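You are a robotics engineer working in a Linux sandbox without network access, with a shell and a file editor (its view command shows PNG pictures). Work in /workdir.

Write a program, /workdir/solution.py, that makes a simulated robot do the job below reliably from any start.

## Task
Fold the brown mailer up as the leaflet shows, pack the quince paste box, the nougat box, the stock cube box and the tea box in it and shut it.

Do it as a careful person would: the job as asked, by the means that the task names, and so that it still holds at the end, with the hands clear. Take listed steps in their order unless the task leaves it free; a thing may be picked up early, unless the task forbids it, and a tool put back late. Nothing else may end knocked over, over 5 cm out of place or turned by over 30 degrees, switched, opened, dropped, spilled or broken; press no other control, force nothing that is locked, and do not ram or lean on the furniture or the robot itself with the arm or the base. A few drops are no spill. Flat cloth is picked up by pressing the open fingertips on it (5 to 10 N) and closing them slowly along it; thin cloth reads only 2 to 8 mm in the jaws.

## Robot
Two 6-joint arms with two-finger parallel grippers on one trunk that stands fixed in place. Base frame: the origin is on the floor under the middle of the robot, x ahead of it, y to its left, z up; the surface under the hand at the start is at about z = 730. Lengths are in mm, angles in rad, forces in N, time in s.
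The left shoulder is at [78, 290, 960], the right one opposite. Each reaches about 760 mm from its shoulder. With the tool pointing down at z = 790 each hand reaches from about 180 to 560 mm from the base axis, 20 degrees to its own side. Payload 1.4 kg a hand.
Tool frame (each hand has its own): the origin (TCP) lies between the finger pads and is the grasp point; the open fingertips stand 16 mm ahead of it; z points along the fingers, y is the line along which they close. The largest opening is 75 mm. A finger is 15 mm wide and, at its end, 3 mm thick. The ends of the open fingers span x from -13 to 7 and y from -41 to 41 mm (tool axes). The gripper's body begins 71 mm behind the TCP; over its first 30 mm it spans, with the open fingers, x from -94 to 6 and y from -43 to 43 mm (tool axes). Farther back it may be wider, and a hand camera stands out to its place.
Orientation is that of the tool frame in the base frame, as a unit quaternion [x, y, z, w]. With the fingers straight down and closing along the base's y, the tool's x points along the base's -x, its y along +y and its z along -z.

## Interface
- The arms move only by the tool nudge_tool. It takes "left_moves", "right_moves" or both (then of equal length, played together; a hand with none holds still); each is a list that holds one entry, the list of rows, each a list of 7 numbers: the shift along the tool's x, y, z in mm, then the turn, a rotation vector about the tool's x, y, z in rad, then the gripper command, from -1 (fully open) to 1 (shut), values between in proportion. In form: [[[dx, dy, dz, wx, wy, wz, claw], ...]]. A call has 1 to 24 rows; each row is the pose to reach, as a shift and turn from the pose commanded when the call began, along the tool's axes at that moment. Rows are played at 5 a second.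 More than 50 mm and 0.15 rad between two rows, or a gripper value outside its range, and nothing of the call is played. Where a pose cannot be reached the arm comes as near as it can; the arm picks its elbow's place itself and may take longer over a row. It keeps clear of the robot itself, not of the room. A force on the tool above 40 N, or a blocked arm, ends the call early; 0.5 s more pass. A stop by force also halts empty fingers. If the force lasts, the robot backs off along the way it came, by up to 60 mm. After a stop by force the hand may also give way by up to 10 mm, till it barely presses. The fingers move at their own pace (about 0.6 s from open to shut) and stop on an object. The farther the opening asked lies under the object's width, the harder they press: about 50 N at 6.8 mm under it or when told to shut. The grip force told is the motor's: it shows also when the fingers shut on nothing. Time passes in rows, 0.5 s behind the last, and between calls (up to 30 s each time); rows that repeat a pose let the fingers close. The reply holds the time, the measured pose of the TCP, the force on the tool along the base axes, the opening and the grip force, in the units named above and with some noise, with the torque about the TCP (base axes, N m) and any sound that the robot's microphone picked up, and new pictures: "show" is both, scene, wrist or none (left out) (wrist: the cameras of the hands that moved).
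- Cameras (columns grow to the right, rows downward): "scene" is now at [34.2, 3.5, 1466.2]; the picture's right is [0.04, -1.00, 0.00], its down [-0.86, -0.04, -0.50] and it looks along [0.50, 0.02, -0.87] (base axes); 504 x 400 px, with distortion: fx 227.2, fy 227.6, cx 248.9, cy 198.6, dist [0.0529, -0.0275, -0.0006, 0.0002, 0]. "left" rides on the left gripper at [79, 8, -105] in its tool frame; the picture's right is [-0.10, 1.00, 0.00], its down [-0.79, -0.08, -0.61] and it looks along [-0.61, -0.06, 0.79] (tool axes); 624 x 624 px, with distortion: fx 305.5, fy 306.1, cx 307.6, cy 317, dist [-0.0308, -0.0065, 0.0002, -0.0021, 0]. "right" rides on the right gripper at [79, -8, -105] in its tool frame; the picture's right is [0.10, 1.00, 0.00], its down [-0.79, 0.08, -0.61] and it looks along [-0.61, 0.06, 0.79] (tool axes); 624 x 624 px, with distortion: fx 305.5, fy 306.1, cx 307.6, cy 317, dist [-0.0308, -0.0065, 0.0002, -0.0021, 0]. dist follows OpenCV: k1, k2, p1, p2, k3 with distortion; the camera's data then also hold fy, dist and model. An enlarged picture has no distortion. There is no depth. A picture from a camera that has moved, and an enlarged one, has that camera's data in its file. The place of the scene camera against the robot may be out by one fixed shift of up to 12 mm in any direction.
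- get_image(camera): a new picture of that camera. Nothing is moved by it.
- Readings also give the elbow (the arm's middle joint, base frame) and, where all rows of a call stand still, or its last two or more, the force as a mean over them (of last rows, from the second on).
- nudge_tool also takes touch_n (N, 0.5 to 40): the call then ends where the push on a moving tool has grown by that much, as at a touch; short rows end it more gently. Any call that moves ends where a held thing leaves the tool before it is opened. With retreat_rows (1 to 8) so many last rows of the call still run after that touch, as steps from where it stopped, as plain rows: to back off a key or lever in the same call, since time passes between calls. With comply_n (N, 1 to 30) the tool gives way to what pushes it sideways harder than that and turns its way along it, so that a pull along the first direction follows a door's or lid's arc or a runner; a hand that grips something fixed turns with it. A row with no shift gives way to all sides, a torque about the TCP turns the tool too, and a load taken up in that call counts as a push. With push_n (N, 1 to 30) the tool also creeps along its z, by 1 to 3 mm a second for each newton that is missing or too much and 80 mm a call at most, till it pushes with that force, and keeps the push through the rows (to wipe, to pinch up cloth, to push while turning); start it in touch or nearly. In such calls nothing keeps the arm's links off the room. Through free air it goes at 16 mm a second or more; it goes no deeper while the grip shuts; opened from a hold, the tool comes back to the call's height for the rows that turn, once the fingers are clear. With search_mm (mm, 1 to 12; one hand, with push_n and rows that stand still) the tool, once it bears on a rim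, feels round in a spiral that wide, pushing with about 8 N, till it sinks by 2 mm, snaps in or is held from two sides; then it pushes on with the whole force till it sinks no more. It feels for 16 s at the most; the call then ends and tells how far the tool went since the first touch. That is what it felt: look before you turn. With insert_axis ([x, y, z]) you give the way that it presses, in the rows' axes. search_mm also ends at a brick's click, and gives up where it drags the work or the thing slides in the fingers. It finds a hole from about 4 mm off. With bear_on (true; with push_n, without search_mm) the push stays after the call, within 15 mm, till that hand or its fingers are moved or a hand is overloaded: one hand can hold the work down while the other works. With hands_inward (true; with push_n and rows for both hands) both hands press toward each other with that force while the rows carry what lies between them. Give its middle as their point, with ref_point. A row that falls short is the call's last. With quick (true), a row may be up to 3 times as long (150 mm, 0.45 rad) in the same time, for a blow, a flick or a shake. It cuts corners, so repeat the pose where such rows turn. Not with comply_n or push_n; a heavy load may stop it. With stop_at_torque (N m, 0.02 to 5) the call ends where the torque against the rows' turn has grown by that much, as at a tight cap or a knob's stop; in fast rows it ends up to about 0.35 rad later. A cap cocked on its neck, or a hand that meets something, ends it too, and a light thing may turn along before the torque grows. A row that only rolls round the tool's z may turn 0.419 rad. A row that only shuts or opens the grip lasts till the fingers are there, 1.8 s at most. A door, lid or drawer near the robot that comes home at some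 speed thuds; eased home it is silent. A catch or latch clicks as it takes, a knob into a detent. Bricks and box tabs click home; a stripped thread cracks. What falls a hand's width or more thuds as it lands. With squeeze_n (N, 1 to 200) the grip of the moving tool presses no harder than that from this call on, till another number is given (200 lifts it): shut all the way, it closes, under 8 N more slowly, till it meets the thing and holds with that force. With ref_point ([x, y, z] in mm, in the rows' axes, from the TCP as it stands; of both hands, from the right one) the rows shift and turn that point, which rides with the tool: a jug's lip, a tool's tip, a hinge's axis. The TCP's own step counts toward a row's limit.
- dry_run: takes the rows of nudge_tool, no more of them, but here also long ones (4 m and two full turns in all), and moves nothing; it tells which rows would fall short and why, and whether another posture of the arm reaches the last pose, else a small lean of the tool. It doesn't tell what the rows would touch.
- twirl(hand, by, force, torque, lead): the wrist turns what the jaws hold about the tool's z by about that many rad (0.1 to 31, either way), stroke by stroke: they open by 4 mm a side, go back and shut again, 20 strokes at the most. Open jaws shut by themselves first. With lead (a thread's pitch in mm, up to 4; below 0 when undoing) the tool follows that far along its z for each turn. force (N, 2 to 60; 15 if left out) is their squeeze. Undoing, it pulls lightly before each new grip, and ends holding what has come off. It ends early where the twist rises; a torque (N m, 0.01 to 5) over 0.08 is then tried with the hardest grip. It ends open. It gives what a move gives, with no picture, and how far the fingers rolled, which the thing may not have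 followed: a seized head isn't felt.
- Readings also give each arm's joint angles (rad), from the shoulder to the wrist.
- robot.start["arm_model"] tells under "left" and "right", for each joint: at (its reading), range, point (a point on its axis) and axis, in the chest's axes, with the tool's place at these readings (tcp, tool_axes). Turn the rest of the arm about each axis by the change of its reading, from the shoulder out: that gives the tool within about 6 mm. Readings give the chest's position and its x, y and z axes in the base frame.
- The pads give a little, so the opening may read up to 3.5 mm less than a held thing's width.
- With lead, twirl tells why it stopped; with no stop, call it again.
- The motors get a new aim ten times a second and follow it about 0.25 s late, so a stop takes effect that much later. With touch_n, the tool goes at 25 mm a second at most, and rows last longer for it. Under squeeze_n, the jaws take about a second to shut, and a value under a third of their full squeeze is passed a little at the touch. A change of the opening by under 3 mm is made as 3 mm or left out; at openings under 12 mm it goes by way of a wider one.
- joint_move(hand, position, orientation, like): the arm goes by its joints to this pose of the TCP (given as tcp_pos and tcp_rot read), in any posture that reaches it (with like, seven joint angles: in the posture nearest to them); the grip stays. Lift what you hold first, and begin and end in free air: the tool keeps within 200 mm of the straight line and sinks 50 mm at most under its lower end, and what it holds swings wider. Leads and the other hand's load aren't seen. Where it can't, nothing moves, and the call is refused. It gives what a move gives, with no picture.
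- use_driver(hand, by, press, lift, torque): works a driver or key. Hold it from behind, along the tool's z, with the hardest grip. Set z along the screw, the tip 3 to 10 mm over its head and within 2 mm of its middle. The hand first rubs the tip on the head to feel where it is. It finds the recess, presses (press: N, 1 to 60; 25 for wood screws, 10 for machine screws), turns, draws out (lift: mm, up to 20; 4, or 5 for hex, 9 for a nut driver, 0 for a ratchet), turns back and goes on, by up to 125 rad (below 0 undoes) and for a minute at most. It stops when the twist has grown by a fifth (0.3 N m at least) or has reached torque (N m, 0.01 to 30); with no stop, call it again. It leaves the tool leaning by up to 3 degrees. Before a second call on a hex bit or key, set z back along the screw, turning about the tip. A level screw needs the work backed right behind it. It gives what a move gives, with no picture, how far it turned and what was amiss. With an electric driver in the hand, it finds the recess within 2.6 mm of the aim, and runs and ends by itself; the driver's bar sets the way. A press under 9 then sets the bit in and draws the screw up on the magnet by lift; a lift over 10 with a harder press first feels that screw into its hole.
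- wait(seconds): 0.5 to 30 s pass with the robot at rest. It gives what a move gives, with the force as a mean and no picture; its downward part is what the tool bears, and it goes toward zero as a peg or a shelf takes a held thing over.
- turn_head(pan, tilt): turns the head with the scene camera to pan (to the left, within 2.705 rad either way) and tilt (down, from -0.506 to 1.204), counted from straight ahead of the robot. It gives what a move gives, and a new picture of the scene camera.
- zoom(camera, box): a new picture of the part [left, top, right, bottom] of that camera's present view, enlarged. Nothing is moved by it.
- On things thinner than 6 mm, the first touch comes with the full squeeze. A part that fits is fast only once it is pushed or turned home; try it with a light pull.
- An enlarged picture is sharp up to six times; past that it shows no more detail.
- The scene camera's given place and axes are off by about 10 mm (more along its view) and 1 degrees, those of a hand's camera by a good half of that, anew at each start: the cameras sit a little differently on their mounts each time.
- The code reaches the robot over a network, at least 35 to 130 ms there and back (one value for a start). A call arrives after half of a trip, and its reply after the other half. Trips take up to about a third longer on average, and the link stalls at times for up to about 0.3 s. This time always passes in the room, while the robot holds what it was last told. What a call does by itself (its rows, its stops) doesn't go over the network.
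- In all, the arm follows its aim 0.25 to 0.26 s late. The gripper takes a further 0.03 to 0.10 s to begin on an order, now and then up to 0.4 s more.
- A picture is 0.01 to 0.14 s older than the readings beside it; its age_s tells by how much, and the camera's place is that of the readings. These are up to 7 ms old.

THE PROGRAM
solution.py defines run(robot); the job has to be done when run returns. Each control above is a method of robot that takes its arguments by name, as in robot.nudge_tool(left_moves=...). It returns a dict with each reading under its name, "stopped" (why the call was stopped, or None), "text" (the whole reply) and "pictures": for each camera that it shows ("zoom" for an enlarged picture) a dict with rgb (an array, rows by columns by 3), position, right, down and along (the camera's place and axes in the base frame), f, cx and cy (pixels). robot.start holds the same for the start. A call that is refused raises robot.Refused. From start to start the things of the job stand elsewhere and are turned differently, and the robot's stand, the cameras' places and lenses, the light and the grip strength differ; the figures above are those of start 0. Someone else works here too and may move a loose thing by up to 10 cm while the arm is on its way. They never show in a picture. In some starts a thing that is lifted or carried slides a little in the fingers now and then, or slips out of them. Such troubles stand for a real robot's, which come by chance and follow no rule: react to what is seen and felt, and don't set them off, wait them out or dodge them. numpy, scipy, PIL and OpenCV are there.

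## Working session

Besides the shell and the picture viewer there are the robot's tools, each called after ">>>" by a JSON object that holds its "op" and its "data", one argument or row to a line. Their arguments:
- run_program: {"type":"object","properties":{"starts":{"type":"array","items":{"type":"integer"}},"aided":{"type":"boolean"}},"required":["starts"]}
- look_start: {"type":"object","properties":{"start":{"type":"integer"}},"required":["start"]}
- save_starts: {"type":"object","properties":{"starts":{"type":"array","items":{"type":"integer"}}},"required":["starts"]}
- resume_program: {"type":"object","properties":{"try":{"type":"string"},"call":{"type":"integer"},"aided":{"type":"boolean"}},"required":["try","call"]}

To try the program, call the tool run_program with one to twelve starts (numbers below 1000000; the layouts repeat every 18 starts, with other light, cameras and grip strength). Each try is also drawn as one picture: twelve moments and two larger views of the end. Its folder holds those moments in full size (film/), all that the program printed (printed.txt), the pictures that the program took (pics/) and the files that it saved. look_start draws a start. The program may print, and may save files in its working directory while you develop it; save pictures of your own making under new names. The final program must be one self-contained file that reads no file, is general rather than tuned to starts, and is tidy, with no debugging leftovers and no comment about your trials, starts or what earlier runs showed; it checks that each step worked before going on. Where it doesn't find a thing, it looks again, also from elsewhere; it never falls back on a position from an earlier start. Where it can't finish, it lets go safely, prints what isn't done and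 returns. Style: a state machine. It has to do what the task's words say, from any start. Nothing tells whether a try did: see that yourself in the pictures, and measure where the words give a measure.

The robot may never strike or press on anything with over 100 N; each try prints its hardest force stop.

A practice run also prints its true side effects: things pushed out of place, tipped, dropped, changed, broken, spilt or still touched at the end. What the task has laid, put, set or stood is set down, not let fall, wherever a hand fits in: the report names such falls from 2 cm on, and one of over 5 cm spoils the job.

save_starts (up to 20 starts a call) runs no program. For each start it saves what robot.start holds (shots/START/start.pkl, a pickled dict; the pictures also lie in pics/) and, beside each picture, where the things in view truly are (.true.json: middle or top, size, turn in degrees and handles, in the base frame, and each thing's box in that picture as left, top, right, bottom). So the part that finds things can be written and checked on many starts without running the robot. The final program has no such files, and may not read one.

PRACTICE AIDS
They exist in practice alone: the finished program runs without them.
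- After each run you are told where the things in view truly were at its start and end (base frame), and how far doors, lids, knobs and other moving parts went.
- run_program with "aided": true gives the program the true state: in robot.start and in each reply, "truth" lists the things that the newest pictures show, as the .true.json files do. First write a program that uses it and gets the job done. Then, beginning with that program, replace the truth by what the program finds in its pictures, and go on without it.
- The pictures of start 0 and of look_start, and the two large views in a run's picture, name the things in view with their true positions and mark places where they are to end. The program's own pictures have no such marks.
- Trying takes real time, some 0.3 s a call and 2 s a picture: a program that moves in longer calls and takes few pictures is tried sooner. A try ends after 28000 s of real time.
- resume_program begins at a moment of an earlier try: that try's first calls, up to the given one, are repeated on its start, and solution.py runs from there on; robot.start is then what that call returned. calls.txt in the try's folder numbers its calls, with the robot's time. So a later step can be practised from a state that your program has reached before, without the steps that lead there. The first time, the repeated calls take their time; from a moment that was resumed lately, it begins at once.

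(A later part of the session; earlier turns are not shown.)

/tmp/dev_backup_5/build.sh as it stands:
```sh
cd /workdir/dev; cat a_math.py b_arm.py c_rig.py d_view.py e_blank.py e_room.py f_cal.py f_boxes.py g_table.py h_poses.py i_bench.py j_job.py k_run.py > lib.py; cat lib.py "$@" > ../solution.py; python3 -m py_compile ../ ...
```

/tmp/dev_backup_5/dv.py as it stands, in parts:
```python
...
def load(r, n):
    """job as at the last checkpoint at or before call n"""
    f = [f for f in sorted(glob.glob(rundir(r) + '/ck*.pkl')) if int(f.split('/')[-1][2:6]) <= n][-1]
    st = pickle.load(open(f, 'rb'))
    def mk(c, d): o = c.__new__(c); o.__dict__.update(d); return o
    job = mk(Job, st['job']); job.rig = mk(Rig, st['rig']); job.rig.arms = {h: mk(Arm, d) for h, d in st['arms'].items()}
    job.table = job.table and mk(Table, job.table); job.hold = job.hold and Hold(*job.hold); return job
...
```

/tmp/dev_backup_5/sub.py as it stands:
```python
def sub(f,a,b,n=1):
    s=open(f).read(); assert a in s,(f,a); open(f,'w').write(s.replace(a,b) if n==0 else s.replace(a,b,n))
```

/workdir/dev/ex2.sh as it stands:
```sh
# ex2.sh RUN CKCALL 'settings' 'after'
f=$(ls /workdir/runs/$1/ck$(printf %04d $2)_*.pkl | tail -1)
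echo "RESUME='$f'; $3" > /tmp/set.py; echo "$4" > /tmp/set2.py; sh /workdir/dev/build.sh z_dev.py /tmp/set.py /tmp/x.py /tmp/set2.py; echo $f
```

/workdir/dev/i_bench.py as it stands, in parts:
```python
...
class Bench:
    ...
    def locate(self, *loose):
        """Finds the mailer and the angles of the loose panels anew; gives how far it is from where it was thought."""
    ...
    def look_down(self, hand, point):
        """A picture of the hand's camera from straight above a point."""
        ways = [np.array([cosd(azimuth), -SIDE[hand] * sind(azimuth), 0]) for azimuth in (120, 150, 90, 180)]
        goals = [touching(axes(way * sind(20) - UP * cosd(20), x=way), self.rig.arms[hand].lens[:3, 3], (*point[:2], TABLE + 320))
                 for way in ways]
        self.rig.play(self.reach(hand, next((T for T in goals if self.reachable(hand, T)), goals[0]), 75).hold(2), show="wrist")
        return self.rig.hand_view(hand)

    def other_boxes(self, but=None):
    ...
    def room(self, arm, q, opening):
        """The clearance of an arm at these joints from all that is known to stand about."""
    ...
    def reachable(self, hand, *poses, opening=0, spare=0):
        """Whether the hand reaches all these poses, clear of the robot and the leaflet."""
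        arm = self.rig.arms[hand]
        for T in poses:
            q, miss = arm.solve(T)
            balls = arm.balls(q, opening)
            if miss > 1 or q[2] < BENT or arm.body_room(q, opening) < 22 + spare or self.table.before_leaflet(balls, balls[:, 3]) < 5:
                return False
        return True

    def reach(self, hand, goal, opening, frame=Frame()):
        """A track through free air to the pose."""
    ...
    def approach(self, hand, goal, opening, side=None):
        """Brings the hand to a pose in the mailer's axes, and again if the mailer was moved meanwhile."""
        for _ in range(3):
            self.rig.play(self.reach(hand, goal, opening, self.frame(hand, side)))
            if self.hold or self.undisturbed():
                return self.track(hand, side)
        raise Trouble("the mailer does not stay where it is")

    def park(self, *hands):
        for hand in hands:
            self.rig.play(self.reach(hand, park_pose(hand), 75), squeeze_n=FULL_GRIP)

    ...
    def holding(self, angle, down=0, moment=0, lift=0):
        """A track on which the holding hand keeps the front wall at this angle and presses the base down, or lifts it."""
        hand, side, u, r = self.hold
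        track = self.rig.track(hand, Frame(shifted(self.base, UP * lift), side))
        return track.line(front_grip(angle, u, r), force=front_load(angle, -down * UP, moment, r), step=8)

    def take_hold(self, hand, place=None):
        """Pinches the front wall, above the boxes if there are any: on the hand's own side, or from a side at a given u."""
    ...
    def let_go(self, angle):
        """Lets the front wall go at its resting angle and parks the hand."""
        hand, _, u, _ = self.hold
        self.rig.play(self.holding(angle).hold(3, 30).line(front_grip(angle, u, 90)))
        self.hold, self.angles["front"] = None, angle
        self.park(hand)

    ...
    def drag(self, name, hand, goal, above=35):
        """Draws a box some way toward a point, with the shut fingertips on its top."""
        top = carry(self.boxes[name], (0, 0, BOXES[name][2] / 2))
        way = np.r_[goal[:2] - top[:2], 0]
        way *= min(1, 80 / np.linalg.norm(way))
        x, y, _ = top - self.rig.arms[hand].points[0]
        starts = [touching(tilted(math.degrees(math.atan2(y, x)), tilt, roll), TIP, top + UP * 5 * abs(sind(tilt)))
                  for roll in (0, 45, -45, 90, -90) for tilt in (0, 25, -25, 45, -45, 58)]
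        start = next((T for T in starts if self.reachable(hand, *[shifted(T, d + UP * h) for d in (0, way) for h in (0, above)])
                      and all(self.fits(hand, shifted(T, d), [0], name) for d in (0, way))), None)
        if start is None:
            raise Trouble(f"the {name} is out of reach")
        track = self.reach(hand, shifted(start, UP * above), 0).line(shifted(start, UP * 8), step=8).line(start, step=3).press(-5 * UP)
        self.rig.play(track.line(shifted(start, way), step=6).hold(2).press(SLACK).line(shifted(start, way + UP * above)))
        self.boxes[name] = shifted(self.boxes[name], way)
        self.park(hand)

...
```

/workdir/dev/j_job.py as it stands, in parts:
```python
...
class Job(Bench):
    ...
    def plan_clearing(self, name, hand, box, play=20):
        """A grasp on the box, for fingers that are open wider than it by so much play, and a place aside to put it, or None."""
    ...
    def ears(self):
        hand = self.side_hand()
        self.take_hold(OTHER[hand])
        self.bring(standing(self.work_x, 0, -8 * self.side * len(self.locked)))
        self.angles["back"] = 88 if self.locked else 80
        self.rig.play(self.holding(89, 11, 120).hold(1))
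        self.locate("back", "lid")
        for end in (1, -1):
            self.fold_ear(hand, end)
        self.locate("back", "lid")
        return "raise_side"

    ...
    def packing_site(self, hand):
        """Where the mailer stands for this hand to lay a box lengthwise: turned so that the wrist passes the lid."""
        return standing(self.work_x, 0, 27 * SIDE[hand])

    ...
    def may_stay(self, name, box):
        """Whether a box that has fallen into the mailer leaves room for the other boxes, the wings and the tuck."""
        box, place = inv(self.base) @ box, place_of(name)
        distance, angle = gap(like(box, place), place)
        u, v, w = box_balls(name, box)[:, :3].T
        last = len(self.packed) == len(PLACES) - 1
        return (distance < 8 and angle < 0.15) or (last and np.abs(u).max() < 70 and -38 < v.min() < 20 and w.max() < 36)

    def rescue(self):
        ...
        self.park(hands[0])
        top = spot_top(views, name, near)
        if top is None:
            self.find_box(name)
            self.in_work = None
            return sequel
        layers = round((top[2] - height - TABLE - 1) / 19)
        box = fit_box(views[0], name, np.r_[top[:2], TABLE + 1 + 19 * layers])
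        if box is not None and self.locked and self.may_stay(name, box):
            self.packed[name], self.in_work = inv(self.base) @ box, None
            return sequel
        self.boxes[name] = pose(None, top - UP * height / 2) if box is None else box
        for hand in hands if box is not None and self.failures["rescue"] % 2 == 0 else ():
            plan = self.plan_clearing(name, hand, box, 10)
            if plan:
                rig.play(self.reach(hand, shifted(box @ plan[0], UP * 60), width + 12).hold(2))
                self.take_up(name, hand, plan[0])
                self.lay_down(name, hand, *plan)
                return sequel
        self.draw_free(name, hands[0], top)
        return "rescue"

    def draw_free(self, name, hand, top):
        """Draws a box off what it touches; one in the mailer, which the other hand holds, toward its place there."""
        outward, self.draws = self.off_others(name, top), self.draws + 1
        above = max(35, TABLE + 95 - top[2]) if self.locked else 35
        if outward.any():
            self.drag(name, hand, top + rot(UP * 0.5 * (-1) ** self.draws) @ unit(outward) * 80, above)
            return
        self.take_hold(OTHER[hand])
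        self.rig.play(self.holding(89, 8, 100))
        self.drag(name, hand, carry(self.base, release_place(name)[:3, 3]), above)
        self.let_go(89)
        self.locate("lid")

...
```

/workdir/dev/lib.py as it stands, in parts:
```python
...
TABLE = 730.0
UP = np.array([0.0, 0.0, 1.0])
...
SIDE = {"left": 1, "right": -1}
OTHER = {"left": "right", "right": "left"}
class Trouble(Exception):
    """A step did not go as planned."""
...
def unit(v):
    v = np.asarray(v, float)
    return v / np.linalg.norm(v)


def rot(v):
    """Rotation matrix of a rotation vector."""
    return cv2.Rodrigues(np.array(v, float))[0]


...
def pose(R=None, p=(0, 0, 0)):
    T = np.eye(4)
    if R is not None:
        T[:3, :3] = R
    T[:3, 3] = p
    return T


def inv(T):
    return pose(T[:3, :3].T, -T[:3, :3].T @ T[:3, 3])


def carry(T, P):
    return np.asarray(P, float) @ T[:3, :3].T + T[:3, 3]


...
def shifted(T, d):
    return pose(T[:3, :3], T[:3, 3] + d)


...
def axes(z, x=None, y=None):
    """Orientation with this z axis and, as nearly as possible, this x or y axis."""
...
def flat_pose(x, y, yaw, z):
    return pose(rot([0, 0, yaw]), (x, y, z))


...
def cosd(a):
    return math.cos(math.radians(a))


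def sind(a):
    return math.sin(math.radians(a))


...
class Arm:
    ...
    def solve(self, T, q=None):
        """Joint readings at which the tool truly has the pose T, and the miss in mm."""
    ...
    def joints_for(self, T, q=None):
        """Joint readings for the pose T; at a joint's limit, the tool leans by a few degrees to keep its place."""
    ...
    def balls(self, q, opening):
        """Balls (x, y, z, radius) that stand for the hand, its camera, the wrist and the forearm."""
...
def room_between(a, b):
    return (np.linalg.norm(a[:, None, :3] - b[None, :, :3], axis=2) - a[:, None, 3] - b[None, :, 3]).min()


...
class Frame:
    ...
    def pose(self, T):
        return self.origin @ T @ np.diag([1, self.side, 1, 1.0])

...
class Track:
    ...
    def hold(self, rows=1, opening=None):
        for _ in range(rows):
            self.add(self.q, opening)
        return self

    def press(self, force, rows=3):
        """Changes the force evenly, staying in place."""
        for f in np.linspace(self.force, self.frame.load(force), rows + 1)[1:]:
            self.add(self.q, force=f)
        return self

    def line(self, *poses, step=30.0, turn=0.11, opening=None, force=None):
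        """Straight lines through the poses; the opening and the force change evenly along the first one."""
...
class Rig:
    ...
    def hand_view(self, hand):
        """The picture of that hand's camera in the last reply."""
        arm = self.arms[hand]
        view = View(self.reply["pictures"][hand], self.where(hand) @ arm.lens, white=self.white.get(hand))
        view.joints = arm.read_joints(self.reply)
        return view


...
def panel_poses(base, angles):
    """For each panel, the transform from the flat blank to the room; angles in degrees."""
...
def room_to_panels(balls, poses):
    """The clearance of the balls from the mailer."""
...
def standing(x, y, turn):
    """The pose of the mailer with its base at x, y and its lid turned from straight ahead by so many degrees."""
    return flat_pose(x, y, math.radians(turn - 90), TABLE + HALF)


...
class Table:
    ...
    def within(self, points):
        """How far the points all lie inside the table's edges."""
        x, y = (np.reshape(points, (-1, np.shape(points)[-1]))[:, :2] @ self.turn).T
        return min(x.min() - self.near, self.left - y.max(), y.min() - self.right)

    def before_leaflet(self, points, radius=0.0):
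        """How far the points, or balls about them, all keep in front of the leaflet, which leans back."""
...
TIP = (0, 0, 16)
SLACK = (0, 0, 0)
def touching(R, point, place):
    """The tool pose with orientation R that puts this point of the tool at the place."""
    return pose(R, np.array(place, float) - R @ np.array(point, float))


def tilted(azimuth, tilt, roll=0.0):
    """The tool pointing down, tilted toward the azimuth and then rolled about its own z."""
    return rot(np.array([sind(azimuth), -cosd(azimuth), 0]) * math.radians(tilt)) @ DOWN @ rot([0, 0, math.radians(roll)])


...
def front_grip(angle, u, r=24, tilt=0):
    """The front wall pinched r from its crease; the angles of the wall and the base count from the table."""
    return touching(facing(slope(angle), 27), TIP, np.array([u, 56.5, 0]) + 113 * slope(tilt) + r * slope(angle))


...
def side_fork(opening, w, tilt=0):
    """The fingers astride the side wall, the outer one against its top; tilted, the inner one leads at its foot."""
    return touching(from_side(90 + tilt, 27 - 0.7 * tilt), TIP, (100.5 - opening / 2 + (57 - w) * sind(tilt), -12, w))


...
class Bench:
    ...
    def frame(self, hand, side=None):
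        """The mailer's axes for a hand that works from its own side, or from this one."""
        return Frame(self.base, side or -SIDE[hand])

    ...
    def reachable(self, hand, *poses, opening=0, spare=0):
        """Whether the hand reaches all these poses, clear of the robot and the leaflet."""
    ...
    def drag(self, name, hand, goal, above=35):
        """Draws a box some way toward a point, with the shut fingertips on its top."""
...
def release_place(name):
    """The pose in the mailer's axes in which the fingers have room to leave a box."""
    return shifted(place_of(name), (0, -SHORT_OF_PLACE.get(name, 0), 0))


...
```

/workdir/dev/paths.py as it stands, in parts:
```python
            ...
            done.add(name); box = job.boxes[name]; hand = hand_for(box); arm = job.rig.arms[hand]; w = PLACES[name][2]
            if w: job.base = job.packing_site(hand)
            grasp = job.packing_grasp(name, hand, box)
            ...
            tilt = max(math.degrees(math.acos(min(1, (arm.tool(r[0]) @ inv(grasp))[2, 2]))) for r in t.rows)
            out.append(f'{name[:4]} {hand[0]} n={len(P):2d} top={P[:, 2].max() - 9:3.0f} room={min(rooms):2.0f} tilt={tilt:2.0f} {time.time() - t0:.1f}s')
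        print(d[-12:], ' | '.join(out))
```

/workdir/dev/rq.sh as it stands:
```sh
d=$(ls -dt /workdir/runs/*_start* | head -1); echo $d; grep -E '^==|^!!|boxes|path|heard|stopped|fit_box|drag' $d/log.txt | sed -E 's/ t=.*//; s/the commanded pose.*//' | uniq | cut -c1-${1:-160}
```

```bash
cd /workdir/dev; cat > /tmp/e.py <<'E'
from sub import sub
old = '''        if box is not None and self.locked and self.may_stay(name, box):
            self.packed[name], self.in_work = inv(self.base) @ box, None
            return sequel
'''
sub('j_job.py', old, '')
sub('j_job.py', '''        self.draw_free(name, hands[0], top)
''', '''        if box is not None and self.locked and self.may_stay(name, box):
            self.packed[name], self.in_work = inv(self.base) @ self.boxes.pop(name), None
            return sequel
        self.draw_free(name, hands[0], top)
''')
sub('paths.py', "tilt={tilt:2.0f} {time.time() - t0:.1f}s')", "edge={(carry(job.base, P)[:, 0].min() - job.table.near):3.0f}')")
sub('paths.py', "print(d[-12:], ' | '.join(out))", "print(d[-8:], f'near {job.table.near:.0f} foot {job.table.foot[:, 0].min():.0f} x {job.work_x:.0f}', ' | '.join(out))")
E
PYTHONPATH=. python3 /tmp/e.py; sh build.sh; cat g_table.py; python3 paths.py 170_ 151_ 149_ | sed -E 's/n=[0-9]+ //g; s/room= ?[0-9]+ //g'
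```

```text
# ---------------------------------------------------------------- the table

HIDDEN = 215.0                                      # the robot's own plate hides the table up to here


class Table:
    """The table's near and side edges as far as they show, and the foot of the leaflet that stands on it."""

    def __init__(self, view):
        x, y = np.arange(100, 900, 4.0), np.arange(-800, 800, 4.0)
        light = cv2.GaussianBlur(np.log(view.grey + 10), (0, 0), 0.5)
        coloured = np.max([view.likeness(name) for name in BOXES], 0)
        best = (-1,)
        for yaw in np.radians(np.arange(-15, 15.1, 0.5)):
            plan = view.from_above(light, x, y, TABLE, yaw)
            outward, sideways = np.gradient(plan)
            across = (outward < -0.022)[:, np.abs(y) < 480].mean(1)         # the floor is brighter than the table
            along = (np.abs(sideways) > 0.022)[(x > 420) & (x < 800)].mean(0)
            score = across[x < 380].max() + along[y > 440].max() + along[y < -440].max()
            best = max(best, (score, yaw, across, along, plan), key=lambda found: found[0])
        _, yaw, across, along, plan = best
        self.turn = rot([0, 0, yaw])[:2, :2]
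        self.near = x[(x < 380) & (across > 0.45)].max(initial=HIDDEN)
        self.left = y[(y > 440) & (along > 0.45)].min(initial=y[-1])
        self.right = y[(y < -440) & (along > 0.45)].max(initial=y[0])
        level = np.median(plan[(x > 400) & (x < 620)][:, np.abs(y) < 480][:, ::2])
        card, other = (view.from_above(mask, x, y, TABLE, yaw) for mask in (view.likeness("card"), coloured))
        things = cv2.dilate((other > 0.5).astype("u1"), np.ones((9, 9))) | (card > 0.6)
        bright = (plan > level + 0.22) & (things == 0) & (x > 450)[:, None] & (y < self.left - 40) & (y > self.right + 40)
        bright = cv2.morphologyEx(bright.astype("u1"), cv2.MORPH_OPEN, np.ones((1, 7))) > 0
        self.foot = np.c_[x[bright.argmax(0)], y][bright.any(0)] @ self.turn.T

    def within(self, points):
        """How far the points all lie inside the table's edges."""
        x, y = (np.reshape(points, (-1, np.shape(points)[-1]))[:, :2] @ self.turn).T
        return min(x.min() - self.near, self.left - y.max(), y.min() - self.right)

    def before_leaflet(self, points, radius=0.0):
        """How far the points, or balls about them, all keep in front of the leaflet, which leans back."""
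        points = np.reshape(points, (-1, np.shape(points)[-1]))
        lean = 0.3 * (points[:, 2] - TABLE).clip(0, 250)
        to = self.foot - (points[:, :2] - lean[:, None] * (1, 0))[:, None]
        behind = np.where(np.abs(to[..., 1]) < 4, to[..., 0], np.abs(to[..., 1]))
        return (np.where(to[..., 0] > 0, np.linalg.norm(to, axis=2), behind).min(1, initial=500) - radius).min()
start210 near 276 foot 739 x 425 quin l top= 94 edge= 37 | tea  r top= 74 edge=100 | stoc l top= 97 edge= 47 | noug r top= 97 edge= 40
start215 near 215 foot 608 x 425 quin l top= 98 edge=109 | tea  r top= 74 edge=158 | stoc l top= 96 edge=108 | noug r top= 97 edge=101
start216 near 272 foot 758 x 425 quin l top= 94 edge= 41 | tea  r top= 74 edge= 96 | stoc l top= 97 edge= 51 | noug r top= 98 edge= 44
start217 near 215 foot 634 x 425 quin l top= 99 edge=108 | tea  r top= 74 edge=184 | stoc l top= 96 edge=108 | noug r top= 98 edge=101
start218 near 272 foot 732 x 425 quin l top= 99 edge= 50 | tea  r top= 91 edge=100 | stoc l top= 97 edge= 51 | noug r top= 97 edge= 44
start219 near 215 foot 642 x 425 quin l top= 99 edge=104 | tea  r top= 74 edge=153 | stoc l top= 97 edge= 98 | noug r top= 97 edge=101
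start200 near 272 foot 734 x 425 quin l top= 99 edge= 50 | tea  r top= 91 edge=100 | stoc l top= 97 edge= 51 | noug r top= 97 edge= 44
start201 near 215 foot 644 x 425 quin l top= 99 edge=103 | tea  r top= 74 edge=157 | stoc l top= 97 edge=105 | noug r top= 96 edge=101
start202 near 280 foot 752 x 425 quin l top=100 edge= 37 | tea  r top= 91 edge= 92 | stoc l top= 96 edge= 43 | noug r top= 97 edge= 36
start203 near 272 foot 688 x 425 quin l top= 99 edge= 52 | tea  r top= 74 edge=170 | stoc l top= 96 edge= 51 | noug r top= 97 edge= 44
start204 near 215 foot 637 x 425 quin l top=100 edge=108 | tea  r top= 74 edge=170 | stoc l top= 97 edge=108 | noug r top= 96 edge=101
start205 near 215 foot 632 x 425 quin l top= 99 edge=110 | tea  r top= 74 edge=153 | stoc l top= 97 edge=108 | noug r top= 97 edge=101
start206 near 215 foot 602 x 425 quin l top= 94 edge= 98 | tea  r top= 74 edge=225 | stoc l top= 97 edge=108 | noug r top= 97 edge=101
start207 near 215 foot 651 x 425 quin l top= 98 edge=110 | tea  r top= 74 edge=212 | stoc l top= 96 edge=108 | noug r top= 98 edge=101
start208 near 272 foot 740 x 425 quin l top= 99 edge= 53 | tea  r top= 74 edge= 97 | stoc l top= 97 edge= 51 | noug r top= 98 edge= 44
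start104 near 268 foot 699 x 425 quin l top=100 edge= 55 | tea  r top= 74 edge=102 | stoc l top= 97 edge= 55 | noug r top= 98 edge= 48
_start80 near 215 foot 607 x 425 quin l top= 98 edge=104 | tea  r top= 74 edge=225 | stoc l top= 97 edge=108 | noug r top= 97 edge=101
_start81 near 215 foot 652 x 425 quin l top= 99 edge=110 | tea  r top= 74 edge=210 | stoc l top= 96 edge=108 | noug r top= 98 edge=101
_start82 near 268 foot 740 x 425 quin l top= 94 edge= 46 | tea  r top= 74 edge=102 | stoc l top= 97 edge= 55 | noug r top= 98 edge= 48
_start85 near 320 foot 821 x 425 quin l top= 98 edge=  1 | tea  r top= 91 edge= 56 | stoc l top= 97 edge=  3 | noug r top= 97 edge= -4
_start88 near 280 foot 763 x 425 quin l top= 98 edge= 47 | tea  r top= 91 edge= 97 | stoc l top= 96 edge= 43 | noug r top= 97 edge= 36
```

```bash
cd /workdir/dev; cat > /tmp/e.py <<'E'
from sub import sub
sub('j_job.py', '''        """Where the mailer stands for this hand to lay a box lengthwise: turned so that the wrist passes the lid."""
        return standing(self.work_x, 0, 27 * SIDE[hand])''', '''        """Where the mailer stands for this hand to pack it: turned so that the wrist passes the lid, with table before it."""
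        return standing(max(self.work_x, self.table.near + 130), 0, 27 * SIDE[hand])''')
sub('j_job.py', '''            self.drag(name, hand, top + rot(UP * 0.5 * (-1) ** self.draws) @ unit(outward) * 80, above)
''', '''            goals = [top + rot(UP * turn * (-1) ** self.draws) @ unit(outward) * 80 for turn in (0.5, -0.5, 1.1, -1.1, 1.5, -1.5)]
            self.drag(name, hand, max(goals, key=lambda goal: min(self.table.within(goal), self.table.before_leaflet(goal), 60)), above)
''')
sub('paths.py', "if w: job.base", "job.base")
E
PYTHONPATH=. python3 /tmp/e.py; sh build.sh; python3 paths.py 149_start85 149_start88 | sed -E 's/n=[0-9]+ //g'; sh ex2.sh 170_start215 244 "STOP='wings'" "DROP[:]=['lay_in', lambda u,v,w,p: abs(u)<60]"
```

```text
_start85 near 320 foot 821 x 425 quin l top= 98 room= 5 edge= 28 | tea  r top= 96 room= 4 edge= 43 | stoc l top= 96 room=13 edge= 28 | noug r top= 96 room=28 edge= 21
_start88 near 280 foot 763 x 425 quin l top= 99 room= 4 edge= 43 | tea  r top= 99 room= 4 edge= 43 | stoc l top= 96 room=13 edge= 43 | noug r top= 97 room=27 edge= 36
/workdir/runs/170_start215/ck0244_pack.pkl
```

>>> {"op": "resume_program", "data": {
  "try": "170_start215",
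  "call": 244,
  "aided": true
}}

```text
start 215: the program ran to its end; ended at 654 s after 117 calls; force stops 0; side effects: none; picture: runs/175_start215/film.png
truly, at the start (base frame, mm): brown mailer middle [317.0, 74.0, 731.0], turned -79.0 degrees; quince paste box middle [451.0, 347.0, 739.0], turned -64.0 degrees; brown mailer inside top [321.0, 75.0, 733.0], turned -79.0 degrees; nougat box middle [286.0, -312.0, 739.0], turned 72.0 degrees; stock cube box middle [260.0, 424.0, 739.0], turned 1.0 degrees; tea box middle [490.0, -204.0, 739.0], turned -142.0 degrees; brown mailer left outer wall middle [294.0, 199.0, 731.0], turned to -0.0 degrees (shut 90.0, open 0.0); brown mailer left back ear middle [377.0, 207.0, 731.0], turned to 0.0 degrees (shut 90.0, open 0.0); brown mailer left wall top middle [288.0, 230.0, 731.0], turned to 0.0 degrees (shut 90.0, open 0.0); brown mailer left inner wall middle [282.0, 261.0, 731.0], turned to 0.0 degrees (shut 90.0, open 0.0); brown mailer left front ear middle [213.0, 176.0, 731.0], turned to -0.0 degrees (shut 90.0, open 0.0); brown mailer left lid wing middle [464.0, 212.0, 731.0], turned to 0.0 degrees (shut 90.0, open 0.0); brown mailer back wall middle [401.0, 90.0, 731.0], turned to -0.0 degrees (shut 90.0, open 0.0); brown mailer right front ear middle [257.0, -59.0, 731.0], turned to -0.0 degrees (shut 90.0, open 0.0); brown mailer right outer wall middle [341.0, -51.0, 731.0], turned to -0.0 degrees (shut 90.0, open 0.0); brown mailer right wall top middle [347.0, -82.0, 731.0], turned to 0.0 degrees (shut 90.0, open 0.0)
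truly, at the end (base frame, mm): brown mailer middle [505.0, 117.0, 731.0], turned 3.0 degrees; quince paste box middle [448.0, 105.0, 742.0], turned -82.0 degrees; brown mailer inside top [505.0, 121.0, 733.0], turned 3.0 degrees; nougat box middle [479.0, -432.0, 739.0], turned 0.0 degrees; stock cube box middle [346.0, 528.0, 739.0], turned 0.0 degrees; tea box middle [346.0, -433.0, 739.0], turned 180.0 degrees; brown mailer left lid wing middle [395.0, 169.0, 844.0], turned to -1.0 degrees (shut 90.0, open 0.0); brown mailer tuck flap middle [502.0, 174.0, 923.0], turned to -1.0 degrees (shut 90.0, open 0.0); brown mailer lid middle [502.0, 174.0, 843.0], turned to 0.3 degrees (shut 90.0, open 0.0); brown mailer left back ear middle [409.0, 144.0, 759.0], turned to 89.5 degrees (shut 90.0, open 0.0); brown mailer left wall top middle [410.0, 113.0, 788.0], turned to 91.8 degrees (shut 90.0, open 0.0); brown mailer back wall middle [502.0, 173.0, 760.0], turned to 89.5 degrees (shut 90.0, open 0.0); brown mailer left outer wall middle [407.0, 112.0, 760.0], turned to 89.5 degrees (shut 90.0, open 0.0); brown mailer left inner wall middle [414.0, 113.0, 760.0], turned to 87.5 degrees (shut 90.0, open 0.0)
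truly, parts that move: brown mailer left outer wall turns from 90 (shut) to 0 (open) degrees: -0 at the start, -2.3 to 90.6 on the way, 89.5 at the end; brown mailer left back ear turns from 90 (shut) to 0 (open) degrees: 0 at the start, 0 to 91.4 on the way, 89.5 at the end; brown mailer left wall top turns from 90 (shut) to 0 (open) degrees: 0 at the start, 0 to 92.8 on the way, 91.8 at the end; brown mailer left inner wall turns from 90 (shut) to 0 (open) degrees: 0 at the start, 0 to 104.2 on the way, 87.5 at the end; brown mailer left front ear turns from 90 (shut) to 0 (open) degrees: -0 at the start, -0 to 92.2 on the way, 89.5 at the end; brown mailer left lid wing turns from 90 (shut) to 0 (open) degrees: 0 at the start, -1.2 to 0.7 on the way, -1 at the end; brown mailer back wall turns from 90 (shut) to 0 (open) degrees: -0 at the start, -0.1 to 138.2 on the way, 89.5 at the end; brown mailer right front ear turns from 90 (shut) to 0 (open) degrees: -0 at the start, -0 to 90.6 on the way, 89.5 at the end
!! 251 pack injected drop pack:2016,lay_in:2030,dropping:2508
pack: injected drop
!! 268 rescue the quince paste box is out of reach rescue:2093,draw_free:2106,drag:1503
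rescue: the quince paste box is out of reach
!! 287 rescue the quince paste box is out of reach rescue:2093,draw_free:2106,drag:1503
rescue: the quince paste box is out of reach
!! 309 rescue the quince paste box is not found rescue:2077,find_box:1286
rescue: the quince paste box is not found
!! 318 recover the mailer is not seen as it should be recover:2261,locate:1249
recover: the mailer is not seen as it should be
!! 327 recover the mailer is not seen as it should be recover:2261,locate:1249
recover: the mailer is not seen as it should be
!! 336 recover the mailer is not seen as it should be recover:2261,locate:1249
recover: the mailer is not seen as it should be
!! 345 recover the mailer is not seen as it should be recover:2261,locate:1249
recover: the mailer is not seen as it should be
!! 354 recover the mailer is not seen as it should be recover:2261,locate:1249
recover: the mailer is not seen as it should be
Not done: the step 'rescue' and those after it.
```

```bash
cd /workdir/dev; sh rq.sh 130
```

```text
/workdir/runs/175_start215
== pack call 244
      boxes 
[247]   fit_box quince paste box (array([396.6, 433.7, 739.5]), 179.9) | true [388.0, 438.0, 739.0] -180.0 0
[248]   fit_box quince paste box (array([392.2, 433.1, 739.5]), -179.7) | true [388.0, 438.0, 739.0] -180.0 0
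path drop at [-59.1 -22.2  95.3] [378.7  40.2 826.7] row 15 of 17
!! pack Trouble('injected drop') pack:2016,lay_in:2030,dropping:2508
      boxes quince=[-67 -19  11]/0/91
== recover call 252
== rescue call 259
[263]   fit_box quince paste box (array([386.8,  43.1, 740.5]), 26.0) | true [380.0, 46.0, 744.0] -154.0 1
      boxes quince=[-67 -18  11]/0/90
!! rescue Trouble('the quince paste box is out of reach') rescue:2093,draw_free:2106,drag:1503
      boxes quince=[-65 -17  12]/0/91
== recover call 269
== rescue call 276
[280]   fit_box quince paste box (array([389.6,  41.8, 740.5]), 27.2) | true [383.0, 45.0, 744.0] -153.0 1
      boxes quince=[-67 -18  11]/0/92
!! rescue Trouble('the quince paste box is out of reach') rescue:2093,draw_free:2106,drag:1503
      boxes quince=[-68 -19  12]/0/92
== recover call 288
== rescue call 295
[301]   fit_box quince paste box None | true [448.0, 105.0, 742.0] -82.0 0
[302]   fit_box quince paste box None | true [448.0, 105.0, 742.0] -82.0 0
[304]   fit_box quince paste box None | true [448.0, 105.0, 742.0] -82.0 0
!! rescue Trouble('the quince paste box is not found') rescue:2077,find_box:1286
      boxes quince=[-93  63  11]/0/161
== recover call 310
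!! recover Trouble('the mailer is not seen as it should be') recover:2261,locate:1249
      boxes quince=[-93  63  11]/0/161
== recover call 319
!! recover Trouble('the mailer is not seen as it should be') recover:2261,locate:1249
      boxes quince=[-93  63  11]/0/161
== recover call 328
!! recover Trouble('the mailer is not seen as it should be') recover:2261,locate:1249
      boxes quince=[-93  63  11]/0/161
== recover call 337
!! recover Trouble('the mailer is not seen as it should be') recover:2261,locate:1249
      boxes quince=[-93  63  11]/0/161
== recover call 346
!! recover Trouble('the mailer is not seen as it should be') recover:2261,locate:1249
      boxes quince=[-93  63  11]/0/161
```

```bash
cd /workdir/dev; grep -v agree ../runs/175_start215/log.txt | sed -n '/^\[280\]/,/^\[301\]/p' | sed -E 's/ (lid|[LR](wing|fe|be|inner|outer|top))=[-0-9.]*//g' | cut -c1-150; cat > t.py <<'E'
from dv import *
job = load('175_start215', 259); rig = job.rig; name = job.in_work
box = flat_pose(386.8, 43.1, math.radians(26), 740.5); job.boxes[name] = box
arm = rig.arms['right']; arm.q = arm.joints_for(job.frame('right').pose(front_grip(89, 56, 24))); arm.opening = 0
top = carry(box, (0, 0, 9.5)); way = np.r_[(carry(job.base, release_place(name)[:3, 3]) - top)[:2], 0]; L = rig.arms['left']
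x, y, _ = top - L.points[0]; print(carry(inv(job.base), top), way)
for roll in (0, 45, -45, 90, -90):
  for tilt in (0, 25, -25):
    T = touching(tilted(math.degrees(math.atan2(y, x)), tilt, roll), TIP, top + UP * 5 * abs(sind(tilt)))
    o = []
    for d in (0, way):
        b = L.balls(L.solve(shifted(T, d))[0], 0); o += [room_to_panels(b, panel_poses(job.base, job.angles)), room_between(b, arm.balls(arm.q, 0))]
    print(roll, tilt, job.reachable('left', *[shifted(T, d + UP * h) for d in (0, way) for h in (0, 75)]), np.round(o))
E
python3 t.py
```

```text
[280]   dropping l:14 w=74.6/0 lag=[-1  0 -1] F=[0 0 0]
[280]   fit_box quince paste box (array([389.6,  41.8, 740.5]), 27.2) | true [383.0, 45.0, 744.0] -153.0 1
[281]   dropping r:19 w=40.0/0 lag=[-1  2  2] F=[ 0 -1  1]
[282]   locate [435.1  -6.3] turn 27.4 d=8.7 share=0.81 | true [426.0, -3.0, 731.0] -63.0 0 back=89 front=90 tuck=-1
      boxes quince=[-67 -18  11]/0/92
[283]   dropping r:1 w=40.0/0 lag=[-2 -1  0] F=[ 0 -3  0]
[284]   locate [435.1  -6.3] turn 27.3 d=0.0 share=0.83 | true [426.0, -3.0, 731.0] -63.0 0 back=89 front=90 tuck=-1
      boxes quince=[-67 -18  11]/0/92
[285]   dropping r:11 w=2.1/54 lag=[-1 -2  0] F=[ 0 -1  3]
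[286]   dropping r:1 w=2.1/54 lag=[ 0 -2  0] F=[-2  1  6]
[287]   dropping r:1 w=2.1/54 lag=[ 1 -2 -1] F=[ 0  0 10]
!! rescue Trouble('the quince paste box is out of reach') rescue:2093,draw_free:2106,drag:1503
[288] FAIL [426.0, -3.0, 732.0] -63.0 0 back=89 front=90
      boxes quince=[-68 -19  12]/0/92
== recover call 288 t=581 cpu=6
[292]   dropping l:1 w=74.6/0 lag=[ 1 -1  0] F=[ 0 -3 -1]
[293]   dropping r:10 w=18.2/0 lag=[ 1 -1 -1] F=[ 0 -1 -1]
[294]   dropping r:19 w=74.9/0 lag=[-2  0  0] F=[2 1 2]
[295]   locate [434.5  -6.8] turn 27.3 d=0.8 share=0.80 | true [426.0, -3.0, 731.0] -63.0 0
== rescue call 295 t=592 cpu=6
[297]   dropping l:13 w=74.6/0 lag=[-1 -2  2] F=[-1 -2  0]
[298]   dropping l:8 w=74.6/0 lag=[-1  2 19] F=[-4 -3  4]
[299]   dropping l:14 w=74.6/0 lag=[-1  1 -2] F=[1 4 2]
[301]   fit_box quince paste box None | true [448.0, 105.0, 742.0] -82.0 0
[-58.23 -12.85  18.6 ] [ 26.38 -14.99   0.  ]
0 0 True [-36.  18. -33.  11.]
0 25 True [-17.  43. -20.  27.]
0 -25 False [-31.   3. -28.   6.]
45 0 True [-13. -18. -30. -26.]
45 25 True [ 15.   1.  -1. -19.]
45 -25 False [-31. -32. -35. -28.]
-45 0 True [-32.  30. -30.   3.]
-45 25 True [-17.  59. -29.  44.]
-45 -25 False [-32. -26. -18. -29.]
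90 0 True [  8. -22.  -9. -48.]
90 25 True [ 10.  -1.  11. -21.]
90 -25 False [-12. -64. -13. -55.]
-90 0 False [-24.  -5. -38. -31.]
-90 25 False [-10.  42. -17.  15.]
-90 -25 False [-39. -18. -34. -24.]
```

```bash
cd /workdir/dev; cat > /tmp/e.py <<'E'
from sub import sub
sub('j_job.py', '''        self.take_hold(OTHER[hand])
        self.rig.play(self.holding(89, 8, 100))
        self.drag(name, hand, carry(self.base, release_place(name)[:3, 3]), above)
        self.let_go(89)
        self.locate("lid")
''', '''        rig, holder = self.rig, OTHER[hand]
        track = self.approach(holder, side_fork(11, 85), 32).line(side_fork(11, 46), step=10)
        rig.play(track.hold(5, 0).press(-5 * UP), squeeze_n=15)
        self.drag(name, hand, carry(self.base, release_place(name)[:3, 3]), above)
        rig.play(self.track(holder).press(SLACK).hold(3, 32).line(side_fork(11, 85)))
        self.park(holder)
        self.locate("lid")
''')
sub('i_bench.py', '''        starts = [touching(tilted(math.degrees(math.atan2(y, x)), tilt, roll), TIP, top + UP * 5 * abs(sind(tilt)))
                  for roll in (0, 45, -45, 90, -90) for tilt in (0, 25, -25, 45, -45, 58)]
''', '''        starts = (touching(tilted(math.degrees(math.atan2(y, x)) + swing, tilt, roll), TIP, top + UP * 5 * abs(sind(tilt)))
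                  for swing in (0, 35, -35, 70, -70) for roll in (0, 45, -45, 90, -90) for tilt in (0, 25, -25, 45, -45, 58))
''')
sub('i_bench.py', '''        ways = [np.array([cosd(azimuth), -SIDE[hand] * sind(azimuth), 0]) for azimuth in (120, 150, 90, 180)]
        goals = [touching(axes(way * sind(20) - UP * cosd(20), x=way), self.rig.arms[hand].lens[:3, 3], (*point[:2], TABLE + 320))
                 for way in ways]
        self.rig.play(self.reach(hand, next((T for T in goals if self.reachable(hand, T)), goals[0]), 75).hold(2), show="wrist")
        return self.rig.hand_view(hand)
''', '''        arm = self.rig.arms[hand]
        for height, azimuth in itertools.product((320, 360, 280), (120, 150, 90, 180, 60)):
            way = np.array([cosd(azimuth), -SIDE[hand] * sind(azimuth), 0])
            goal = touching(axes(way * sind(20) - UP * cosd(20), x=way), arm.lens[:3, 3], (*point[:2], TABLE + height))
            if self.reachable(hand, goal) and self.room(arm, arm.solve(goal)[0], 75) > 25:
                self.rig.play(self.reach(hand, goal, 75).hold(2), show="wrist")
                return self.rig.hand_view(hand)
        raise Trouble(f"the {hand} hand cannot look down on {point[:2].round()}")
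''')
E
PYTHONPATH=. python3 /tmp/e.py; sh build.sh; cat > t.py <<'E'
from dv import *
import time
for run, n, name, lv in (('175_start215', 259, 'quince paste box', 0), ('170_start215', 260, 'tea box', 0), ('170_start215', 276, 'stock cube box', 1), ('170_start215', 293, 'nougat box', 1)):
  out = []
  for u, v in itertools.product((-62, -30, 30, 62), (-28, 0, 22)):
    job = load(run, n); rig = job.rig; job.in_work = name; job.draws = 0
    if name[0] == 'n': job.base = job.packing_site('right')
    def play(*tracks, **k):
        for t in tracks:
            if t.rows: t.arm.q, t.arm.opening, t.arm.force = t.rows[-1]
    rig.play = play; job.undisturbed = lambda: True; job.locate = lambda *a: 0; rig.hand_view = lambda h: None
    box = job.base @ flat_pose(u, v, 0 if lv else 1.57, 10.5 + 19 * lv); job.boxes[name] = box; hand = 'left' if u < 0 else 'right'
    t0 = time.time(); r = ''
    try:
        for step in (-40, 40): job.look_down(hand, carry(job.base, (u + step, min(v, 15), 0)))
        job.park(hand); r += 'L'
        r += 'G' if any(job.plan_clearing(name, h, box, 10) for h in SIDE) else '-'
        job.draw_free(name, hand, carry(box, (0, 0, 9.5))); r += 'D'
    except Trouble as e: r += '!' + str(e)[-14:]
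    out.append(f'({u},{v}){r}')
  print(name[:5], ' '.join(out))
E
python3 t.py
```

```text
quinc (-62,-28)!on [390.   4.] (-62,0)!on [415.  16.] (-62,22)!on [428.  23.] (-30,-28)!on [404. -25.] (-30,0)!on [393.  59.] (-30,22)!on [406.  66.] (30,-28)!on [395.  -7.] (30,0)!on [420.   6.] (30,22)!on [433.  12.] (62,-28)L-!s out of reach (62,0)!on [434. -23.] (62,22)!on [448. -16.]
tea b (-62,-28)!on [390.   4.] (-62,0)!on [415.  17.] (-62,22)!on [429.  23.] (-30,-28)!on [404. -24.] (-30,0)!on [394.  60.] (-30,22)!on [407.  66.] (30,-28)!on [395.  -6.] (30,0)!on [421.   6.] (30,22)!on [434.  13.] (62,-28)L-D (62,0)L-D (62,22)!on [448. -16.]
stock (-62,-28)!on [390.   4.] (-62,0)!on [415.  17.] (-62,22)!on [429.  24.] (-30,-28)!on [404. -24.] (-30,0)!on [394.  60.] (-30,22)!on [407.  67.] (30,-28)!on [396.  -6.] (30,0)!on [421.   6.] (30,22)!on [434.  13.] (62,-28)L-D (62,0)L-D (62,22)!on [448. -16.]
nouga (-62,-28)L-D (-62,0)LGD (-62,22)!on [448.  13.] (-30,-28)!on [396.   4.] (-30,0)!on [420.  -9.] (-30,22)!on [434. -16.] (30,-28)!on [405.  22.] (30,0)!on [430.   9.] (30,22)!on [443.   2.] (62,-28)!on [390.  -7.] (62,0)!on [415. -20.] (62,22)!on [428. -26.]
```

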